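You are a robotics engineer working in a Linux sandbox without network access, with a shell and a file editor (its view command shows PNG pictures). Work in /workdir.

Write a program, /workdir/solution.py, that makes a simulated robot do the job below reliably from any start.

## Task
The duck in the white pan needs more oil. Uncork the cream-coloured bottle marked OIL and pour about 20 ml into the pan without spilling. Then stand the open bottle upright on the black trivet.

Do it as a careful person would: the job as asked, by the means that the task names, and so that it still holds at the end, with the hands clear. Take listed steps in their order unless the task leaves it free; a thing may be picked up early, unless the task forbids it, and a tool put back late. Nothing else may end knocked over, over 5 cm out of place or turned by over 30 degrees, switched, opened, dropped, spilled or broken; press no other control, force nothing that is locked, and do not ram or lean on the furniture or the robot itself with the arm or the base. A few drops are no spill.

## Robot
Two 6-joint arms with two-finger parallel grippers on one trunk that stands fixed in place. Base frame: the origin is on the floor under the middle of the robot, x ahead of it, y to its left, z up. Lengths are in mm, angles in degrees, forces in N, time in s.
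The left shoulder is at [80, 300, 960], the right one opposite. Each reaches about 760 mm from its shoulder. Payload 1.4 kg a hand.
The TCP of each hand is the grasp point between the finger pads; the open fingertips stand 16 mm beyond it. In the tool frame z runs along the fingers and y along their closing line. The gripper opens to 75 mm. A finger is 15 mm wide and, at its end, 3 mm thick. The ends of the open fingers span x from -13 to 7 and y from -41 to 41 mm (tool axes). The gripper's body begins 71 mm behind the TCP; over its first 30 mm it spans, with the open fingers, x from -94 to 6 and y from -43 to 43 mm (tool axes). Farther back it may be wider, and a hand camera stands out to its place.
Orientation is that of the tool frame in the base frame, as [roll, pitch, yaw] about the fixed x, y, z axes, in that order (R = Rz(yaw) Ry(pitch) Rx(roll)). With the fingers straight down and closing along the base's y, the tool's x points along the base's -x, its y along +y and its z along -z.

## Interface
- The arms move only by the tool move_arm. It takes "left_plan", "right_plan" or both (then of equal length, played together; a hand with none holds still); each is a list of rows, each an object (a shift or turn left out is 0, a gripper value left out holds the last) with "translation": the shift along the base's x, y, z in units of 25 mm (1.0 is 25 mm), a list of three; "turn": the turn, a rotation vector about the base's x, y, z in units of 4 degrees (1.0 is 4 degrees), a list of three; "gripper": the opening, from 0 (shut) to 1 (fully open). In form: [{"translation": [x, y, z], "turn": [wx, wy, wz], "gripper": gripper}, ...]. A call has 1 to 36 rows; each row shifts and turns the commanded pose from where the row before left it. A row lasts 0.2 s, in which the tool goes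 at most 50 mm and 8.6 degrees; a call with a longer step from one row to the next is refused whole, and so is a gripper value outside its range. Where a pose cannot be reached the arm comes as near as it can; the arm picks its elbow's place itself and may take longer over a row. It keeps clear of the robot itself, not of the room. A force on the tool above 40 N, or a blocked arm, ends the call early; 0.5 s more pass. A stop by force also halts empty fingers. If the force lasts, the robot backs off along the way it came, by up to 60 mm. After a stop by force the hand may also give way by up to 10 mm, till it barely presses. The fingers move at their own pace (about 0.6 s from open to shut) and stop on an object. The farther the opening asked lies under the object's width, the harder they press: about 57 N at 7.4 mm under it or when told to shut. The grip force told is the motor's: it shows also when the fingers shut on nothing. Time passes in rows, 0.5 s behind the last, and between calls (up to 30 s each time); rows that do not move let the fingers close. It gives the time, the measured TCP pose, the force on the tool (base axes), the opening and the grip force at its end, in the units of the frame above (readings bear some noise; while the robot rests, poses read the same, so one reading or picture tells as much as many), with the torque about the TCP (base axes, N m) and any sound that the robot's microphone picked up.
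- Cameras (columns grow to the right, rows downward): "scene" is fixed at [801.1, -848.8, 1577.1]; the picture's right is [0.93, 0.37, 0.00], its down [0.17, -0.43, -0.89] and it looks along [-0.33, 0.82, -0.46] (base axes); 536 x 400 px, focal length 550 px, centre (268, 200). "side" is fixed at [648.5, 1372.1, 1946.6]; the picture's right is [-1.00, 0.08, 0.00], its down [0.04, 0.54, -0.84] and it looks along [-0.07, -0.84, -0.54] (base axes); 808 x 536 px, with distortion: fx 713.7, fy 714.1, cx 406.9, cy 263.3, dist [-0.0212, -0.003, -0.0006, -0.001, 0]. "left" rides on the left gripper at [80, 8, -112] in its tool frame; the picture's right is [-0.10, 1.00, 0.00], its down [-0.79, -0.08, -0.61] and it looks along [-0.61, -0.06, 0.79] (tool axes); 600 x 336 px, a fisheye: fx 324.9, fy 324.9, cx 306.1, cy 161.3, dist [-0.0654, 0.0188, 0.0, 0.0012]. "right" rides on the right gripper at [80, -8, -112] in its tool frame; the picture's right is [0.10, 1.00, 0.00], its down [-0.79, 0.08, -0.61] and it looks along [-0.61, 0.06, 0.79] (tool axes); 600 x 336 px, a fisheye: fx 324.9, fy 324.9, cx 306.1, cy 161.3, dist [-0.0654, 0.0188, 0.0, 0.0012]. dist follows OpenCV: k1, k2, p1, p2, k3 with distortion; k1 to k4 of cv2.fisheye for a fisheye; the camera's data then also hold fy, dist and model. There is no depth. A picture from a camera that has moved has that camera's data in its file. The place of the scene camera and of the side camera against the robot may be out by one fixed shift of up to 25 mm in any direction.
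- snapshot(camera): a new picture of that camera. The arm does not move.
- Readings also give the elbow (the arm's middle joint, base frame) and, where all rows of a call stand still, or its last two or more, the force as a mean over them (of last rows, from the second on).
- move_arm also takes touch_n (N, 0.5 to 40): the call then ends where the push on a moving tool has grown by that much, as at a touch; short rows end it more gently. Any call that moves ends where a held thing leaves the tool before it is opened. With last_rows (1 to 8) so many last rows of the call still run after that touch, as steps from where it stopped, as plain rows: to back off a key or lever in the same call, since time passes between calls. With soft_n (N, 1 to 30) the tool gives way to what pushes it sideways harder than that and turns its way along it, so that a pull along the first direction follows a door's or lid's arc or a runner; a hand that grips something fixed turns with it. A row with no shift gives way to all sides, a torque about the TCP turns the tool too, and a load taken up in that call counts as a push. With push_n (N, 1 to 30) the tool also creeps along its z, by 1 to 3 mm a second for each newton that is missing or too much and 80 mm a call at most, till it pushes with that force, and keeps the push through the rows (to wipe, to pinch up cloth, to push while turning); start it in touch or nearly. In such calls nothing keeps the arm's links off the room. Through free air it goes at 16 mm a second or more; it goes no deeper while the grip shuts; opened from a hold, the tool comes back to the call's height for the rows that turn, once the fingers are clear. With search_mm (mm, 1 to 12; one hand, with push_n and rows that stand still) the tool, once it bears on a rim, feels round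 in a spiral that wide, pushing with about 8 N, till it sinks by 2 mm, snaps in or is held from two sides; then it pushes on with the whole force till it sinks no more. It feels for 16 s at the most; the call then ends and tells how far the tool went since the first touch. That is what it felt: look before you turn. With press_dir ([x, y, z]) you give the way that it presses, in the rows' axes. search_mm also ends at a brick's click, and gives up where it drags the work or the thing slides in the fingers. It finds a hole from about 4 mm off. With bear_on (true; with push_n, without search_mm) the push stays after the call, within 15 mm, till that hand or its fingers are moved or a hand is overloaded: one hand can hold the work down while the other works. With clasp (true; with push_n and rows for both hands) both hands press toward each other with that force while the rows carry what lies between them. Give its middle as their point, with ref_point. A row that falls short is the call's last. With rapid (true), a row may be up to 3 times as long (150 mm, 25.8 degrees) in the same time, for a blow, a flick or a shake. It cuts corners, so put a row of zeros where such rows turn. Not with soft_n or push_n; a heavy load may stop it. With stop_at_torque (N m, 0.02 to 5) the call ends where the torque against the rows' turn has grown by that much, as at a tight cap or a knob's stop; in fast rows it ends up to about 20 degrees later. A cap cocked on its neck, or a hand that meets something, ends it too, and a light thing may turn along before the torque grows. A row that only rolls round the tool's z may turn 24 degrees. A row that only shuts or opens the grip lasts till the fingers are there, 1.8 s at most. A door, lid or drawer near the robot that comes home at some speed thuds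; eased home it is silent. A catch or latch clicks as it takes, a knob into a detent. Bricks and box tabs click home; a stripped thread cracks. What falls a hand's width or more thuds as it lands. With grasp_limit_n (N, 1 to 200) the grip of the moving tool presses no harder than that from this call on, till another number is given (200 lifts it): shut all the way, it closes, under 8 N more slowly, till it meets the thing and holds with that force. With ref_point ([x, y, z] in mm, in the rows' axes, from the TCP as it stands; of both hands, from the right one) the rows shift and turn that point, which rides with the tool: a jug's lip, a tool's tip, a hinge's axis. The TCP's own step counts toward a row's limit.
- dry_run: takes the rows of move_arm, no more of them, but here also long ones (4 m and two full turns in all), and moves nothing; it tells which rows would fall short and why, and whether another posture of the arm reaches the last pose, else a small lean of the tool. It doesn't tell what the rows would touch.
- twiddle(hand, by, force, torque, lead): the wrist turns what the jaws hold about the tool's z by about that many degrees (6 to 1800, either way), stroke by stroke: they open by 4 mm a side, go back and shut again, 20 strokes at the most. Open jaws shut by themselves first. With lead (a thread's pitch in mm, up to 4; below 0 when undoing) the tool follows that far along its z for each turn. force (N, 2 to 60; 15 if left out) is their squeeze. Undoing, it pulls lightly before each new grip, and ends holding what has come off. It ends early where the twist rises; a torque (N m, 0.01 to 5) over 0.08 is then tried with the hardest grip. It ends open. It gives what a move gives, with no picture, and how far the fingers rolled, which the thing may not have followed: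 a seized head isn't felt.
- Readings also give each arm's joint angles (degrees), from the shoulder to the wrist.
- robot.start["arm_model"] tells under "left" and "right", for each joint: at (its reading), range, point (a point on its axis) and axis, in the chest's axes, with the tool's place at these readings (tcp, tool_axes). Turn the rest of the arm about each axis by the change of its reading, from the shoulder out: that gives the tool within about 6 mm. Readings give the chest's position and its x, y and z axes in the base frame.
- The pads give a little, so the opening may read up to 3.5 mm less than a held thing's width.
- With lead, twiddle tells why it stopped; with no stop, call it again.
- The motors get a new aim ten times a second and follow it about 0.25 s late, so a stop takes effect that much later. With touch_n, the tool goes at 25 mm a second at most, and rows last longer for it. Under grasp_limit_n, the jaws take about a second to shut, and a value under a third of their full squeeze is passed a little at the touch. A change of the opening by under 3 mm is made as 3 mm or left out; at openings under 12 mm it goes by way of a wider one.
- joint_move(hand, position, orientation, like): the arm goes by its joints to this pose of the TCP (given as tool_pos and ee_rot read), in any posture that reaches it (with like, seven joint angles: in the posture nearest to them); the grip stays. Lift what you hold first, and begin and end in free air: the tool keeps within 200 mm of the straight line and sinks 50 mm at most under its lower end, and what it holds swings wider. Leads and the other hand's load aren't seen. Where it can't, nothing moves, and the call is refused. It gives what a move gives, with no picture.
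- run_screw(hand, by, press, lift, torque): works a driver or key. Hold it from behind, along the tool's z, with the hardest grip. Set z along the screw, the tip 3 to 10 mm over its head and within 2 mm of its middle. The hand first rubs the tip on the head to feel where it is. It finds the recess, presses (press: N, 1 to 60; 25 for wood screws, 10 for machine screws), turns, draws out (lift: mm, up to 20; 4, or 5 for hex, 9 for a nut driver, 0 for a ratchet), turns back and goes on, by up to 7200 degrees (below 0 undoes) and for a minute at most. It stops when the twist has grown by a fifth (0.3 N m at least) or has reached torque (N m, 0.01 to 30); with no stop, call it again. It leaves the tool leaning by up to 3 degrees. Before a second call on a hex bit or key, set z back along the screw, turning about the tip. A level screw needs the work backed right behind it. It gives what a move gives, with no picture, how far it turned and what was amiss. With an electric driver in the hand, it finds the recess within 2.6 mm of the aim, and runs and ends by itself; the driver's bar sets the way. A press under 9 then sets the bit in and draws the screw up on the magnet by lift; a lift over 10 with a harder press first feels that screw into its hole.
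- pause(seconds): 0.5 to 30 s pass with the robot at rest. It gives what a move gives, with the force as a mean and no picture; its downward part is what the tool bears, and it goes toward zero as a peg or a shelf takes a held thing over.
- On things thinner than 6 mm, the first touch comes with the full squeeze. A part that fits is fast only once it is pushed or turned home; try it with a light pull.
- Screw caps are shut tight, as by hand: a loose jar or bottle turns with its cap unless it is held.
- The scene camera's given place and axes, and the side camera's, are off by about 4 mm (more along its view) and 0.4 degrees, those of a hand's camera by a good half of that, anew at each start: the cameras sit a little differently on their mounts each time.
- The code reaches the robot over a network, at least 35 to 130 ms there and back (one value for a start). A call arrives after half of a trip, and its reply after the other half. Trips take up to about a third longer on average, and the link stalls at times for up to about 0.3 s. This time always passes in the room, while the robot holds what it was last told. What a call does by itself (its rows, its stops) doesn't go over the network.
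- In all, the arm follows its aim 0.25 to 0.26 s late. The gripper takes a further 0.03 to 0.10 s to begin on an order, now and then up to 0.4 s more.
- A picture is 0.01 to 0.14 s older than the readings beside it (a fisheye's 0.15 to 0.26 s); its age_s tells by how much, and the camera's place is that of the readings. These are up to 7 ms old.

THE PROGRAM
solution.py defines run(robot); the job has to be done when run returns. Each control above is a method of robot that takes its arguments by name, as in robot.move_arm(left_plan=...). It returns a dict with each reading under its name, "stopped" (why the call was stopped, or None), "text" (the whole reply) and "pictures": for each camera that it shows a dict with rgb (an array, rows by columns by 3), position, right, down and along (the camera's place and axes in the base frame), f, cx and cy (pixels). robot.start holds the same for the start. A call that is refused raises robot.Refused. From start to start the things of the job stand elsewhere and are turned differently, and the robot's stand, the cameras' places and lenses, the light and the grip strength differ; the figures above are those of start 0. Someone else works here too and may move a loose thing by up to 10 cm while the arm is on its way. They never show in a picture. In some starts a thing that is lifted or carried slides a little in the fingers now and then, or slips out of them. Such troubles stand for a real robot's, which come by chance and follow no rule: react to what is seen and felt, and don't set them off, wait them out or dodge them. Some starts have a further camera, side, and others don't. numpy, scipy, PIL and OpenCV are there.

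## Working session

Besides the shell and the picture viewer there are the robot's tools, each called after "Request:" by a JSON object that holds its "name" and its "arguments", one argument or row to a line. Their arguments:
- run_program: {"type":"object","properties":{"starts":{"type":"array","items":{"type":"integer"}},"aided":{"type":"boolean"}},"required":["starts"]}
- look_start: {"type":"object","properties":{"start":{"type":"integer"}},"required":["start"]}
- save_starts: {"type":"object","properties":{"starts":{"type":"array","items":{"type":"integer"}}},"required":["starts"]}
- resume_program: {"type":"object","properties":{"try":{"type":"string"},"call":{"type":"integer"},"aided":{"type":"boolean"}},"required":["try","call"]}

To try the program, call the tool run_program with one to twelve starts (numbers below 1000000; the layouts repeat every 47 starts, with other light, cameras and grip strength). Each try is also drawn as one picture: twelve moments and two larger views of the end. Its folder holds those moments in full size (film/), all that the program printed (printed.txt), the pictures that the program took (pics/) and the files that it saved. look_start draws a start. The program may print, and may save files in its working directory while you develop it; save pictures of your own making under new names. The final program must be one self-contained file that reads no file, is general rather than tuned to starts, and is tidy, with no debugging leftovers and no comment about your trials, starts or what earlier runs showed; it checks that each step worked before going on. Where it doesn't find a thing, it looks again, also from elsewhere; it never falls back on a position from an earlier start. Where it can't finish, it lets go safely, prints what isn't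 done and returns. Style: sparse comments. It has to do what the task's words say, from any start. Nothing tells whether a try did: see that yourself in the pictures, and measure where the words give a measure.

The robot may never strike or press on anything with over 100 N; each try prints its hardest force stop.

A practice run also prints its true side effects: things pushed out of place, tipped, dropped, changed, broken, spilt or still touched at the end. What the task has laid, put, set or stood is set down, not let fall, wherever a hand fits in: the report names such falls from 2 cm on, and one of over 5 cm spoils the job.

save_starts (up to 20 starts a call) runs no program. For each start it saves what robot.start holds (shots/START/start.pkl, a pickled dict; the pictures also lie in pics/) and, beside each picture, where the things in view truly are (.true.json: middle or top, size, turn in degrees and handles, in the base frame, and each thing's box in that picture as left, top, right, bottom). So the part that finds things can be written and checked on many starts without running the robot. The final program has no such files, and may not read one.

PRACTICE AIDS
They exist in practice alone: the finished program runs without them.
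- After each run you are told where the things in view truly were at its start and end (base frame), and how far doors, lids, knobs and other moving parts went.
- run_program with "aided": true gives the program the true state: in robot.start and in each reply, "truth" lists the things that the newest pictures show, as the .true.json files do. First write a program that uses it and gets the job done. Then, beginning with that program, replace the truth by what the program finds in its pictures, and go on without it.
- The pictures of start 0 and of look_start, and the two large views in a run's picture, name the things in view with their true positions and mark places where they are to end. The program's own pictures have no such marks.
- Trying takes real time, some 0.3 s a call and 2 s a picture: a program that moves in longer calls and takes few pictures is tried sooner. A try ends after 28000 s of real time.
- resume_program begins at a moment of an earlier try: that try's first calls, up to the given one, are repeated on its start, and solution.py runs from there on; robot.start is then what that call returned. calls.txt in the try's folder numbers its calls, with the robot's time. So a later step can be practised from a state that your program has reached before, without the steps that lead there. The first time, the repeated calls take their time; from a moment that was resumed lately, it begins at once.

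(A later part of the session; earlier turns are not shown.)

```bash
cd /workdir && cat build.sh && wc -l parts/*.py && cat parts/4_job.py
```

```text
#!/bin/bash
cd /workdir; cat parts/*.py "$@" > solution.py; python -c "exec(open('solution.py').read())"
  155 parts/1_geo.py
  382 parts/2_vision.py
   98 parts/3_motion.py
  490 parts/4_job.py
 1125 total
# ---------------------------------------------------------------- the job

class Job:
    """The right hand holds the bottle; the left draws the cork and lends its camera."""

    def __init__(self, robot):
        self.arms = Arms(robot)
        self.cameras = [name for name in robot.start["pictures"] if name not in self.arms.chain]
        self.trivet = self.pan = None
        self.rim = None  # the middle of the pan's rim in the right arm's readings
        self.held = None  # the bottle's pose in the right hand
        self.cork = None  # the corked bottle's pose in the left hand
        self.stance = None  # the bottle's pose as the right arm read it while it stood on the counter
        self.skew = 0.0  # how much farther the right hand is rolled than it reads
        self.open = self.poured = False

    def vantage(self, hand, place, back, height=1110):
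        """A pose from which the hand's camera looks down on a place."""
        chain = self.arms.chain[hand]
        outward = 1 if hand == "right" else -1
        headings = bearing(place - chain.shoulder) + outward * np.array([0, 15, 30, 45])
        poses = [(place * [1, 1, 0] - back * level(heading) + height * UP, hand_axes(heading, pitch))
                 for pitch in (58, 54, 50, 44) for heading in headings]
        return next((pose for pose in poses if chain.margin(pose) > 9), poses[-4])

    def survey(self):
        """Note where the fixed cameras see the trivet and the pan; gives the places where they see the bottle."""
        views = [self.arms.look(name) for name in self.cameras]
        trivets = [place for score, place in map(find_trivet, views) if score > 0.6]
        pans = [place for score, place in map(find_pan, views) if score > 0.7]
        self.trivet = np.mean(trivets, 0) if trivets else self.trivet
        self.pan = np.mean(pans, 0) if pans else self.pan
        return [pose[0] for score, pose in sorted(map(search_bottle, views), key=lambda found: -found[0]) if score > 0.3]

    def home_in(self, hand, bottle, aim, measure, tolerance):
        """Move to aim(bottle) and look, till the hand is where it should be; gives the bottle as last seen."""
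        for attempt in range(4):
            self.arms.go(0.6, True, **{hand: aim(bottle)})
            score, bottle = measure(self.arms.look(hand), bottle)
            if score < 0.4:
                break
            if np.linalg.norm(aim(bottle)[0] - self.arms.pose(hand)[0]) < tolerance + 1.5 * attempt:
                return bottle
        return None

    # ------------------------------------------------------------ taking and setting down the bottle

    def find_bottle(self):
        arms = self.arms
        elsewhere = [(np.array([470, y, 0]), 1160) for y in (-150, 50, -350)]
        for place, height in [(place, 1110) for place in self.survey()] + elsewhere:
            for _ in range(3):
                arms.swing(right=self.vantage("right", place, 150, height))
                score, bottle = search_bottle(arms.look("right"))
                if score < 0.33:
                    break
                if apart(bottle[0], place) < 50 and height == 1110:
                    return bottle
                place, height = bottle[0], 1110
        raise Trouble("the bottle was not found")

    def take_bottle(self):
        for _ in range(5):
            place, axes = self.find_bottle()
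            yaw = bearing(axes[:, 0])
            bottle = place, rotation(yaw * UP)
            if self.grasp(bottle, max(yaw + np.arange(0, 360, 90), key=lambda heading: self.ease(bottle, heading))):
                return
        raise Trouble("the bottle could not be taken")

    def ease(self, bottle, heading):
        chain = self.arms.chain["right"]
        if level(heading) @ unit(bottle[0] - chain.shoulder) < 0.3:
            return -100
        over_trivet = self.trivet is not None and apart(bottle[0] - 130 * level(heading), self.trivet) < TRIVET_RADIUS + 35
        return chain.margin(*(approach(bottle, heading, stage) for stage in (OVER, BEFORE, NEAR, GRIP))) - 20 * over_trivet

    def sight(self, view, guess):
        return measure_open(view, guess) if self.open else measure_corked(view, guess, 50, (0, 90), 4)

    def grasp(self, bottle, heading):
        arms = self.arms
        arms.go(right=approach(bottle, heading, OVER))
        if self.sight(arms.look("right"), bottle)[0] < 0.4:
            return False
        seen = self.home_in("right", bottle, lambda seen: approach(seen, heading, BEFORE), self.sight, 15)
        if seen is None:
            arms.go(0.6, right=approach(bottle, heading, OVER))
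            return False
        arms.go(0.6, True, right=approach(seen, heading, NEAR))
        return self.pick_up(seen, heading)

    def pick_up(self, bottle, heading):
        """With the open hand at the standing bottle: grip and lift it, or else withdraw."""
        arms = self.arms
        seen = self.home_in("right", bottle, lambda seen: approach(seen, heading, GRIP),
                            lambda view, guess: measure_close(view, BOTTLE, guess), 4)
        if seen and 39 < arms.grip("right", 0) < 52:
            self.held = inverse(hold(*GRIP, 90 * (arms.gap("right") > 45.7)))
            self.check_hold()
            self.stance = self.bottle()
            self.skew = np.degrees((UP - self.stance[1][:, 2]) @ arms.pose("right")[1][:, 1])
            with suppress(Stopped):
                arms.play({"right": arms.strain("right", UP)}, [0, BOTTLE_WEIGHT])
                arms.shift(0.5, right=(90 * UP, np.zeros(3)))
                if self.holding():
                    return True
            self.lower_bottle()
            self.held = None
        arms.grip("right", 75)
        self.withdraw(seen or bottle, heading)
        return False

    def withdraw(self, bottle, heading):
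        for stage in (NEAR, BEFORE, OVER):
            place, axes = approach(bottle, heading, stage)
            self.arms.go(0.6, right=(np.r_[place[:2], max(place[2], self.arms.pose("right")[0][2])], axes))

    def holding(self, width=37):
        """Whether the right hand has the bottle by its body, or by any part over the given width."""
        return self.held is not None and self.arms.gap("right") > width

    def check_hold(self):
        """See how the bottle sits in the hand."""
        if not self.holding(15):
            raise Trouble("the bottle has slipped out of the hand")
        if not self.holding():
            self.held = compose(self.held, ((inverse(self.held)[0][2] - NECK_HEIGHT) * UP, np.eye(3)))
        score, held = measure_held(self.arms.look("right"), self.held)
        if score > 0.35:
            self.held = held

    def held_well(self, slide):
        """Whether it has slid no more than this, and the oil will miss the lower finger and be seen."""
        self.check_hold()
        x, _, z = self.held[0] + LIP_HEIGHT * self.held[1][:, 2]
        return inverse(self.held)[0][2] < GRIP[1] + slide and 0.93 * z - x > 40 and 80 - x < 1.51 * (z + 112)

    def secure(self, slide=10):
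        """Take the bottle, or grip it anew if it sits badly."""
        if not self.holding(15):
            self.arms.grip("right", 75)
            self.take_bottle()
        elif not self.held_well(slide):
            bottle, heading = self.stand_on_counter()
            if not self.pick_up(bottle, heading):
                self.take_again(bottle, heading)

    def take_again(self, bottle, heading):
        if not any(self.grasp(bottle, heading) for _ in range(4)):
            raise Trouble("the bottle could not be gripped anew")

    def bottle(self):
        return compose(self.arms.pose("right"), self.held)

    def over(self, foot, height):
        """The hand's pose with the bottle truly upright, this high over a place."""
        turn = bearing(foot - self.arms.chain["right"].shoulder) - bearing(self.stance[1] @ self.held[1][2])
        sag = self.stance[0][2] - COUNTER_Z
        return compose((foot + (sag + height) * UP, rotation(turn * UP) @ self.stance[1]), inverse(self.held))

    def lower_bottle(self):
        if self.holding(15):
            with suppress(Stopped):
                self.arms.lower("right", 130)

    def release_bottle(self):
        """Let go of the bottle that stands; gives its pose and the hand's heading."""
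        arms = self.arms
        arms.play({"right": arms.strain("right", -UP)}, [0, 0.4 * BOTTLE_WEIGHT])
        bottle, self.held = self.bottle(), None
        arms.grip("right", 75)
        return bottle, bearing(arms.pose("right")[1][:, 2])

    def stand_on_counter(self):
        foot = np.r_[self.stance[0][:2], COUNTER_Z]
        if self.trivet is not None:
            foot[1] = min(foot[1], self.trivet[1] - 2 * TRIVET_RADIUS)
        self.arms.go(0.8, right=self.over(foot, 110))
        with suppress(Stopped):
            self.arms.go(0.6, True, right=self.over(foot, 25))
        self.lower_bottle()
        return self.release_bottle()

    # ------------------------------------------------------------ the cork

    def uncork(self):
        arms = self.arms
        low = {hand: arms.pose(hand) for hand in arms.chain if arms.pose(hand)[0][2] < 1000}
        if low:
            arms.go(**{hand: (place * [1, 1, 0] + 1030 * UP, axes) for hand, (place, axes) in low.items()})
        station = np.array([400.0, -90, 1178]), rotation(29 * level(235))  # where both arms pull with little friction
        for deeper in (0, 2, 4, 2, 7, 4):
            self.secure()
            with suppress(Stopped):
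                arms.go(1, True, right=compose(station, hold(GRIP[0], GRIP[1] - CORK_HEIGHT, GRIP[2], 94)))
            if not self.holding():
                continue
            self.open = self.pinch(deeper) and self.pull()
            if self.open:
                return self.put_cork_down()
            self.release_cork()
        raise Trouble("the cork could not be drawn")

    def pinch(self, deeper):
        """Take hold of the cork, with the left hand squarely opposite the right."""
        arms, bottle = self.arms, self.bottle()
        opposite = bearing(self.held[1][2]) + 180

        def aim(back):
            return lambda bottle: compose(bottle, hold(PINCH[0] - deeper + back, PINCH[1] + back / 8 - deeper / 2, PINCH[2], opposite))

        arms.swing(left=aim(150)(bottle))
        bottle = self.home_in("left", bottle, aim(80), lambda view, guess: measure_corked(view, guess, 60), 12)
        bottle = bottle and self.home_in("left", bottle, aim(25), lambda view, guess: measure_close(view, CORKED, guess), 5)
        if not bottle:
            return False
        arms.go(0.5, True, left=aim(0)(bottle))
        self.cork = compose(inverse(arms.pose("left")), bottle)
        return 20 < arms.grip("left", 0) < 30

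    def pull(self):
        """Tug the hands apart, harder each time, in such a way that the soft wrists stay as they are."""
        arms, slack, taut = self.arms, 4, False
        axis = compose(arms.pose("left"), self.cork)[1][:, 2]
        start = {hand: arms.pose(hand)[0] for hand in arms.chain}
        strains = {"left": arms.strain("left", axis), "right": arms.strain("right", -self.bottle()[1][:, 2])}
        # Both hands also rise with the pull, so that the bottle's recoil stays clear of the counter.
        paths = {hand: lambda n, strain=strain: (strain(n)[0] + n * UP, strain(n)[1]) for hand, strain in strains.items()}
        for force in range(10, 47, 2):
            rise = np.linspace(slack, force, np.clip(force // 4, 5, 7))
            try:
                if not taut:
                    arms.play(paths, [0, slack / 2, slack])
                arms.play(paths, np.r_[rise, force, rise[::-1]], rapid=force > 34)
                taut = True
            except Stopped:
                taut = False
            left, right = (arms.pose(hand)[0] - start[hand] for hand in ("left", "right"))
            gripping = arms.gap("left") > 18 and self.holding()
            if "pop" in arms.reading["text"] or gripping and (left - right) @ axis > 30:
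                return True
            if not gripping:
                break
            if not taut:
                arms.shift(0.5, **dict.fromkeys(start, (-(left + right) / 2, np.zeros(3))))
        if taut:
            arms.play(paths, [slack, slack / 2, 0])
        return False

    def release_cork(self):
        self.cork = None
        self.arms.grip("left", 75)
        self.arms.shift(0.6, left=(40 * UP - 80 * self.arms.pose("left")[1][:, 2], np.zeros(3)))

    def put_cork_down(self):
        """Stand the cork on a bare spot of the counter, left of the trivet."""
        arms = self.arms
        if self.holding():
            arms.go(0.7, right=(np.array([430.0, -190, 1085]), hand_axes(40, GRIP[2])))
        with suppress(Stopped):
            anchor = self.stance[0] * [1, 1, 0] + [0, 200, TRIVET_Z] if self.trivet is None else self.trivet
            arms.swing(left=self.vantage("left", anchor + [20, 170, 0], 180))
            view = arms.look("left")
            score, seen = find_trivet(view, self.trivet)
            if score > 0.6:
                anchor = self.trivet = seen
            spots = [anchor + [x, y, COUNTER_Z - TRIVET_Z] for y in (200, 240, 280) for x in (10, 40, 70)]
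            spot = min(spots, key=lambda spot: max(clutter(view, spot), 0.03))
            spot[2] = max(COUNTER_Z, spot[2])
            axes = hand_axes(bearing(spot - arms.chain["left"].shoulder), PINCH[2] + 2)
            arms.go(left=(spot + 120 * UP, axes))
            arms.go(0.5, True, left=(spot + 68 * UP, axes))
            if arms.gap("left") > 18:
                arms.lower("left", 110)
        if arms.gap("left") < 18:
            print("The cork has slipped out of the hand.")
        self.cork = None
        arms.grip("left", 60)
        arms.shift(0.5, left=(80 * UP - 30 * arms.pose("left")[1][:, 2], np.zeros(3)))
        arms.grip("left", 75)

    # ------------------------------------------------------------ pouring

    def find_pan(self):
        """Look for the pan with the fixed cameras and, while its place is unknown, with the left hand's."""
        arms = self.arms
        pans = [place for score, place in (find_pan(arms.look(name)) for name in self.cameras) if score > 0.45]
        if pans and (self.pan is None or min(apart(place, self.pan) for place in pans) > 30):
            self.pan = np.mean(pans, 0)
        for y in (-100, -300, 100):
            if self.pan is None:
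                arms.swing(left=self.vantage("left", np.array([800, y, 0]), 580, 1180))
                score, place = find_pan(arms.look("left"))
                self.pan = np.r_[place[:2], PAN_RIM_Z] if score > 0.55 else None
        if self.pan is None:
            raise Trouble("the pan was not found")
        self.rim = self.pan + (self.stance[0][2] - COUNTER_Z) * UP

    def over_pan(self, tilt, spot):
        """The hand's pose with the tilted bottle at a spot's height over the rim and its lip, once level, over that spot."""
        spot, tipped = self.rim + spot, np.radians(min(tilt, FIRST_TILT))
        z = spot[2] + 25 * np.sin(tipped) + self.held[0][0] * np.cos(tipped)
        shoulder = self.arms.chain["right"].shoulder * [1, 1, 0]
        heading, pitch = bearing(spot - shoulder), GRIP[2] - 4
        reach = min(apart(spot, shoulder), 728 - max(z - 1050, 0))  # a stretched arm is unsteady
        lip = hand_axes(heading - 8, pitch, -90) @ (self.held[0] + LIP_HEIGHT * self.held[1][:, 2])
        return shoulder + reach * level(heading) - lip * [1, 1, 0] + z * UP, hand_axes(heading - 8, pitch, self.skew - tilt)

    def tilt(self):
        return lean(self.bottle()[1][:, 2]) + self.skew

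    def roll(self, angle):
        arms = self.arms
        place, axes = arms.pose("right")
        try:
            arms.play({"right": lambda s: (np.zeros(3), rotation(-s * axes[:, 2]))}, [0, angle, angle])
        except Stopped:  # the hand sags after a stop
            arms.go(0.5, right=(place, axes @ rotation(-angle * UP)))
            arms.wait(1)

    def watch(self, before=None):
        """How much stirs under the lip, whether the pan has got more oil since a picture before, and the last picture."""
        views = []
        for _ in range(5):
            views.append(self.arms.look("right"))
            time.sleep(0.05)
        wetter = before is not None and yellowing(before, views[-1], self.rim) > 0.06
        return np.median(flicker(views, self.bottle())), wetter, views[-1]

    def pour(self):
        self.find_trivet()
        for slide in (10, 10, 14, 18, 18, 18):
            with suppress(Stopped):
                self.secure(slide)
                self.tip_over_pan(slide)
            if self.poured:
                return
        raise Trouble("the bottle could not be held steady over the pan")

    def tip_over_pan(self, slide):
        arms = self.arms
        self.find_pan()
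        arms.go(0.8, right=self.over_pan(0, NEAR_SIDE + 10 * UP))
        if not self.held_well(slide):
            return
        self.find_pan()
        arms.go(0.6, right=self.over_pan(0, NEAR_SIDE))
        spot = NEAR_SIDE
        try:
            arms.follow({"right": lambda s: self.over_pan(FIRST_TILT * s, NEAR_SIDE)}, 0.6, 2)
            if not self.held_well(slide):
                return
            score, rim = measure_rim(arms.look("right"), self.rim)
            self.rim, spot = rim if score > 0.35 else self.rim, BARE_SPOT
            for above in (15, 6, 0):  # coming from above, the joints' friction helps to carry the arm
                place, axes = self.over_pan(FIRST_TILT, spot + above * UP)
                shift, turn = difference(arms.pose("right"), (place, axes))
                arms.shift(0.4, 1, right=(shift - np.clip(shift[2], 0, 8) * UP, turn))
            if self.held_well(slide):
                self.dose()
        finally:
            top = self.tilt()
            arms.follow({"right": lambda s: self.over_pan(top * (1 - s), spot + (ASIDE - spot) * s ** np.array([3, 3, 0.8]))}, 1, 0)

    def dose(self):
        """Tip the bottle little by little till oil shows, then to the angle beyond the first drops that lets out the dose."""
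        arms, first = self.arms, None
        stir, _, view = self.watch()
        stirs = [stir]
        while self.tilt() < 105:
            self.roll(0.5)
            stir, wetter, view = self.watch(view)
            stream, dripped = np.clip(3 * np.median(stirs), 10, 14), first is not None
            stirs.append(stir)
            if not (wetter or stir > stream):
                first = None
            elif not dripped:
                first = self.tilt()
            if wetter or dripped and stir > stream:
                full = first + DOSE_TILT * arms.gap("right")
                self.roll(full - self.tilt())
                end = arms.reading["t"] + DOSE_TIME
                if full - self.tilt() > 0.7:
                    self.roll(full - self.tilt())
                stir, wetter, view = self.watch(view)
                if wetter or stir > stream:
                    self.poured = True
                    arms.wait(0.5)
                    return time.sleep(max(0, end - arms.reading["t"]))
                first = None
        raise Trouble("no oil came")

    # ------------------------------------------------------------ the trivet

    def find_trivet(self):
        """Look at the trivet with the left hand's camera, going elsewhere if it is not in view."""
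        arms = self.arms
        known = [] if self.trivet is None else [self.trivet]
        for place in known + [np.array([450, y, TRIVET_Z]) for y in (150, 0, 300, -150)]:
            for _ in range(2):
                pose = self.vantage("left", place + [0, 50, 0], 180)
                if np.linalg.norm(arms.pose("left")[0] - pose[0]) > 40:
                    arms.swing(left=pose)
                score, seen = find_trivet(arms.look("left"), place)
                if score < 0.6:
                    break
                if apart(seen, place) < 60:
                    self.trivet = seen
                    return
                place = seen
        raise Trouble("the trivet was not found")

    def miss(self, bottle, camera="left"):
        """The level way from the bottle's foot to the trivet's middle, and the bottle, each if the camera sees it."""
        view = self.arms.look(camera)
        found, trivet = find_trivet(view, self.trivet)
        score, seen = measure_open(view, bottle)
        seen = seen if score > 0.3 else None
        return (trivet - (seen or bottle)[0]) * [1, 1, 0] if found > 0.5 else None, seen

    def land(self):
        """Bring the bottle down on the trivet; gives whether it may be let go."""
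        arms = self.arms
        foot = np.r_[self.trivet[:2], TRIVET_Z]
        arms.go(right=self.over(foot, 100))
        self.check_hold()
        for _ in range(3):
            with suppress(Stopped):
                arms.go(0.6, True, right=self.over(foot, 25))
            if not self.holding():
                self.lower_bottle()
                return True
            miss, _ = self.miss(self.bottle())
            if miss is None or np.linalg.norm(miss) > 80:
                break
            if np.linalg.norm(miss) < 30:
                self.lower_bottle()
                miss, _ = self.miss(self.bottle())
                if miss is None or np.linalg.norm(miss) < 50 or not self.holding():
                    return True
                break
            foot = foot + miss
        arms.go(0.6, right=self.over(foot, 100))
        arms.go(right=self.over(foot - [0, 220, 0], 100))
        return False

    def stand_on_trivet(self):
        for _ in range(4):
            self.check_hold()
            self.find_trivet()
            try:
                if not self.land():
                    continue
            except Stopped:
                continue
            bottle, heading = self.release_bottle()
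            self.withdraw(bottle, heading)
            sights = [self.miss(bottle, camera) for camera in self.arms.chain]
            misses = [np.linalg.norm(miss) for miss, seen in sights if miss is not None and seen]
            if not misses:
                raise Trouble("the bottle is not seen standing on the trivet")
            if min(misses) < TRIVET_RADIUS - 30:
                return
            self.take_again(bottle, heading)
        raise Trouble("the bottle could not be brought onto the trivet")

    def let_go(self):
        """Set down whatever the hands still hold."""
        if self.cork is not None:
            (self.put_cork_down if self.open else self.release_cork)()
        if self.holding(15):
            self.check_hold()
            self.withdraw(*self.stand_on_counter())


def run(robot):
    job = Job(robot)
    steps = [("uncork the bottle", job.uncork), ("pour the oil", job.pour),
             ("stand the bottle on the trivet", job.stand_on_trivet)]
    try:
        while steps:
            steps[0][1]()
            steps.pop(0)
    except (Trouble, robot.Refused) as trouble:
        print("Not done: %s (%s)." % (", ".join(name for name, _ in steps), trouble))
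        try:
            job.let_go()
        except (Trouble, robot.Refused) as trouble:
            print("The hands could not be emptied (%s)." % trouble)
```

```bash
cd /workdir && cat parts/1_geo.py parts/3_motion.py
```

```text
"""Uncork the oil bottle, pour about 20 ml into the pan, stand the bottle on the trivet.

Lengths are in mm and angles in degrees, in the base frame. A pose is (position, rotation matrix).
"""
import time
from contextlib import suppress
from functools import cached_property
from itertools import product

import cv2
import numpy as np
from scipy.ndimage import gaussian_filter, maximum_filter, minimum_filter
from scipy.spatial.transform import Rotation

UP = np.array([0.0, 0.0, 1.0])
COUNTER_Z = 900.0
TRIVET_Z, TRIVET_RADIUS = 918.0, 90.0
PAN_RIM_Z, PAN_RADIUS, PAN_DEPTH = 963.0, 150.0, 54.0
NECK_HEIGHT, LIP_HEIGHT, CORK_HEIGHT = 136.0, 152.0, 161.0  # over the bottle's foot
BOTTLE_WEIGHT = 3.0  # N
# Grips on the standing bottle: (TCP short of its axis, TCP over its foot, pitch of the fingers).
GRIP = 6.0, 87.0, 14.0  # as low as leaves the lip in view of the hand's camera
PINCH = 5.5, 169.0, 42.0  # on the cork, clear of the lip and of the other hand
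OVER, BEFORE, NEAR = (90, 205, 40), (62, 155, 31), (30, 114, 20)  # the way to GRIP
# From the middle of the pan's rim: where the hand's camera has the rim in view, where the oil falls beside
# the duck, and where the hand is out of the way of what spatters.
NEAR_SIDE, BARE_SPOT, ASIDE = np.array([[-70.0, -55, 50], [-28, -8, 40], [-200, -60, 120]])
FIRST_TILT = 76.0  # no oil comes yet
# 20 ml run out at this tilt beyond the first drops (per mm of the gripped width) in this many seconds.
DOSE_TILT, DOSE_TIME = 0.1, 2.0


class Trouble(Exception):
    """A step of the job did not work."""


class Stopped(Trouble):
    """A move ended early."""


# ---------------------------------------------------------------- geometry

def unit(v):
    return v / (np.linalg.norm(v, axis=-1, keepdims=True) + 1e-12)


def rotation(vector):
    return Rotation.from_rotvec(vector, degrees=True).as_matrix()


def rotvec(matrix):
    return Rotation.from_matrix(matrix).as_rotvec(degrees=True)


def level(heading):
    return np.array([np.cos(np.radians(heading)), np.sin(np.radians(heading)), 0.0])


def bearing(v):
    return np.degrees(np.arctan2(v[1], v[0]))


def lean(axis):
    return np.degrees(np.arccos(np.clip(axis[2], -1, 1)))


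def hand_axes(heading, pitch, roll=0.0):
    """Tool axes with the fingers pointing along heading and pitch degrees below level."""
    z = level(heading) * np.cos(np.radians(pitch)) - UP * np.sin(np.radians(pitch))
    y = level(heading + 90)
    return np.column_stack([np.cross(y, z), y, z]) @ rotation(roll * UP)


def hold(back, height, pitch, heading=0.0):
    """The hand's pose in the frame of a standing thing."""
    return height * UP - back * level(heading), hand_axes(heading, pitch)


def compose(outer, inner):
    return outer[0] + outer[1] @ inner[0], outer[1] @ inner[1]


def inverse(pose):
    return -pose[1].T @ pose[0], pose[1].T


def approach(bottle, heading, stage):
    """The hand's pose at a stage of its way to the bottle, square to the face that is nearest to heading."""
    return compose(bottle, hold(*stage, 90 * round(bearing(level(heading) @ bottle[1]) / 90)))


def difference(start, end):
    return end[0] - start[0], rotvec(end[1] @ start[1].T)


def apart(a, b):
    return np.linalg.norm((a - b)[:2])


class Chain:
    """Kinematics of one arm."""

    JOINTS = [0, 1, 3, 4, 5, 6]
    STIFFNESS = np.array([80.0, 80.0, 80.0, 10.0, 10.0, 10.0])  # N m / rad

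    def __init__(self, start, hand):
        model, chest = start["arm_model"][hand], np.array(start["chest position"])
        self.zero = np.array(model["at"])[self.JOINTS]
        self.limits = np.array(model["range"])[self.JOINTS]
        self.points = np.array(model["point"])[self.JOINTS] + chest
        self.axes = unit(np.array(model["axis"])[self.JOINTS])
        self.tool = (np.array(model["tcp"]) + chest,
                     Rotation.from_matrix(np.array(model["tool_axes"]).T).as_matrix())
        self.shoulder = self.points[0]

    def forward(self, q):
        """The tool pose and the Jacobian (shift rows, then turn rows, per radian)."""
        link, points, axes = (np.zeros(3), np.eye(3)), [], []
        for point, axis, angle in zip(self.points, self.axes, q - self.zero):
            points.append(link[0] + link[1] @ point)
            axes.append(link[1] @ axis)
            turn = rotation(axis * angle)
            link = compose(link, (point - turn @ point, turn))
        tool = compose(link, self.tool)
        return tool, np.vstack([np.cross(axes, tool[0] - points).T, np.transpose(axes)])

    def solve(self, pose):
        """Joint angles for a pose, or None."""
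        q, scale = np.array([0.0, 20, 110, 0, 90, 0]), np.array([1, 1, 1, 200, 200, 200.0])
        for _ in range(30):
            (p, axes), jacobian = self.forward(q)
            error = scale * np.r_[pose[0] - p, np.radians(rotvec(pose[1] @ axes.T))]
            if np.linalg.norm(error) < 0.5:
                return q
            jacobian = scale[:, None] * jacobian
            step = np.degrees(np.linalg.solve(jacobian.T @ jacobian + 25 * np.eye(6), jacobian.T @ error))
            q = np.clip(q + step * min(1, 20 / np.abs(step).max()), *self.limits.T)
        return None

    def margin(self, *poses):
        """Degrees left to the nearest joint limit, straight elbow or folded wrist; below 0 if out of reach."""
        least = 90.0
        for pose in poses:
            q = self.solve(pose)
            if q is None:
                return -1.0
            least = min(least, *(q - self.limits[:, 0]), *(self.limits[:, 1] - q), q[2] - 32, 80 - abs(q[4] - 90))
        return least

    def strain(self, q, force):
        """As a function of n, the command with which the soft joints put out n times this force at the TCP."""
        give = np.degrees(self.forward(q)[1][:3].T @ force / 1000 / self.STIFFNESS)
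        return lambda n: self.forward(q + n * give)[0]


# ---------------------------------------------------------------- motion

def steps_of(path, marks):
    poses = [path(mark) for mark in marks]
    return list(map(difference, poses, poses[1:]))


class Arms:
    """Moves by the measured pose, so that sag and friction are made up for."""

    def __init__(self, robot):
        self.robot, self.reading = robot, robot.start
        self.chain = {hand: Chain(robot.start, hand) for hand in ("left", "right")}
        self.mount = {hand: mount_error(View(robot.start["pictures"][hand], self.pose(hand), self.gap(hand)))
                      for hand in self.chain}

    def pose(self, hand):
        return (np.array(self.reading[hand + "_tool_pos"]),
                Rotation.from_euler("xyz", self.reading[hand + "_ee_rot"], degrees=True).as_matrix())

    def joints(self, hand):
        return np.array(self.reading[hand + "_joint angles"])[Chain.JOINTS]

    def gap(self, hand):
        return self.reading[hand + "_finger_gap"]

    def look(self, camera):
        picture = self.robot.snapshot(camera=camera)["pictures"][camera]
        if camera not in self.chain:
            return View(picture)
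        picture["position"] = picture["position"] + self.pose(camera)[1] @ self.mount[camera]
        return View(picture, self.pose(camera), self.gap(camera))

    def wait(self, seconds):
        self.reading = self.robot.pause(seconds=seconds)

    def play(self, paths, marks, **options):
        """Step the command along paths (hand: function from a mark to a pose), a row from mark to mark."""
        plans = {hand + "_plan": [{"translation": (shift / 25).tolist(), "turn": (turn / 4).tolist()}
                                  for shift, turn in steps_of(path, marks)] for hand, path in paths.items()}
        for first in range(0, len(marks) - 1, 36):
            self.reading = self.robot.move_arm(**{key: rows[first:first + 36] for key, rows in plans.items()}, **options)
            if self.reading["stopped"]:
                raise Stopped("a move was %s" % self.reading["stopped"])

    def follow(self, paths, pace, rest):
        """Play paths from 0 to 1 with a soft start and end."""
        size = 8 / pace * max(max(np.linalg.norm(shift) / 40, np.linalg.norm(turn) / 7)
                              for path in paths.values() for shift, turn in steps_of(path, np.linspace(0, 1, 9)))
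        count = 1 if size < 0.35 else int(np.ceil(size + 1.5))
        shares = np.minimum(np.minimum(np.arange(1, count + 1), np.arange(count, 0, -1)), 2.5)
        self.play(paths, np.r_[0, np.cumsum(shares) / shares.sum(), np.ones(rest)])

    def shift(self, pace=1.0, rest=0, **moves):
        """Shift and turn the commanded poses, hand=(shift, turn)."""
        self.follow({hand: lambda s, move=move: (s * move[0], rotation(s * move[1]))
                     for hand, move in moves.items()}, pace, rest)

    def go(self, pace=1.0, exact=False, **targets):
        """Move straight to the poses, hand=pose; with exact, correct what is left and come to rest."""
        for attempt in range(4 if exact else 1):
            errors = {hand: difference(self.pose(hand), target) for hand, target in targets.items()}
            if attempt and all(np.linalg.norm(shift) < 3 and np.linalg.norm(turn) < 1 for shift, turn in errors.values()):
                break
            self.shift(pace, rest=int(exact), **errors)
        if exact and any(np.linalg.norm(self.pose(hand)[0] - target[0]) > 15 for hand, target in targets.items()):
            raise Trouble("a hand did not get where it should")

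    def swing(self, **targets):
        """Move to the poses by turning the joints evenly, which keeps them off their limits."""
        paths = {}
        for hand, target in targets.items():
            chain, start, end = self.chain[hand], self.joints(hand), self.chain[hand].solve(target)
            if end is None:
                raise Trouble("a pose is out of reach")
            paths[hand] = lambda s, chain=chain, start=start, end=end: chain.forward(start + s * (end - start))[0]
        self.follow(paths, 1.0, 1)

    def strain(self, hand, force):
        return self.chain[hand].strain(self.joints(hand), force)

    def grip(self, hand, opening):
        self.reading = self.robot.move_arm(**{hand + "_plan": [{"gripper": opening / 75}, {"translation": [0, 0, 0]}]})
        return self.gap(hand)

    def lower(self, hand, depth):
        """Go down in small steps till the hand no longer follows."""
        start, axes = self.pose(hand)
        heights = [start[2]]
        while start[2] - heights[-1] < depth:
            shift, turn = difference(self.pose(hand), (start, axes))
            self.shift(**{hand: (np.r_[0.7 * shift[:2], -6], 0.7 * turn)})
            heights.append(self.pose(hand)[0][2])
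            if len(heights) > 4 and heights[-4] - heights[-1] < 6:
                return
        raise Trouble("nothing was met on the way down")
```

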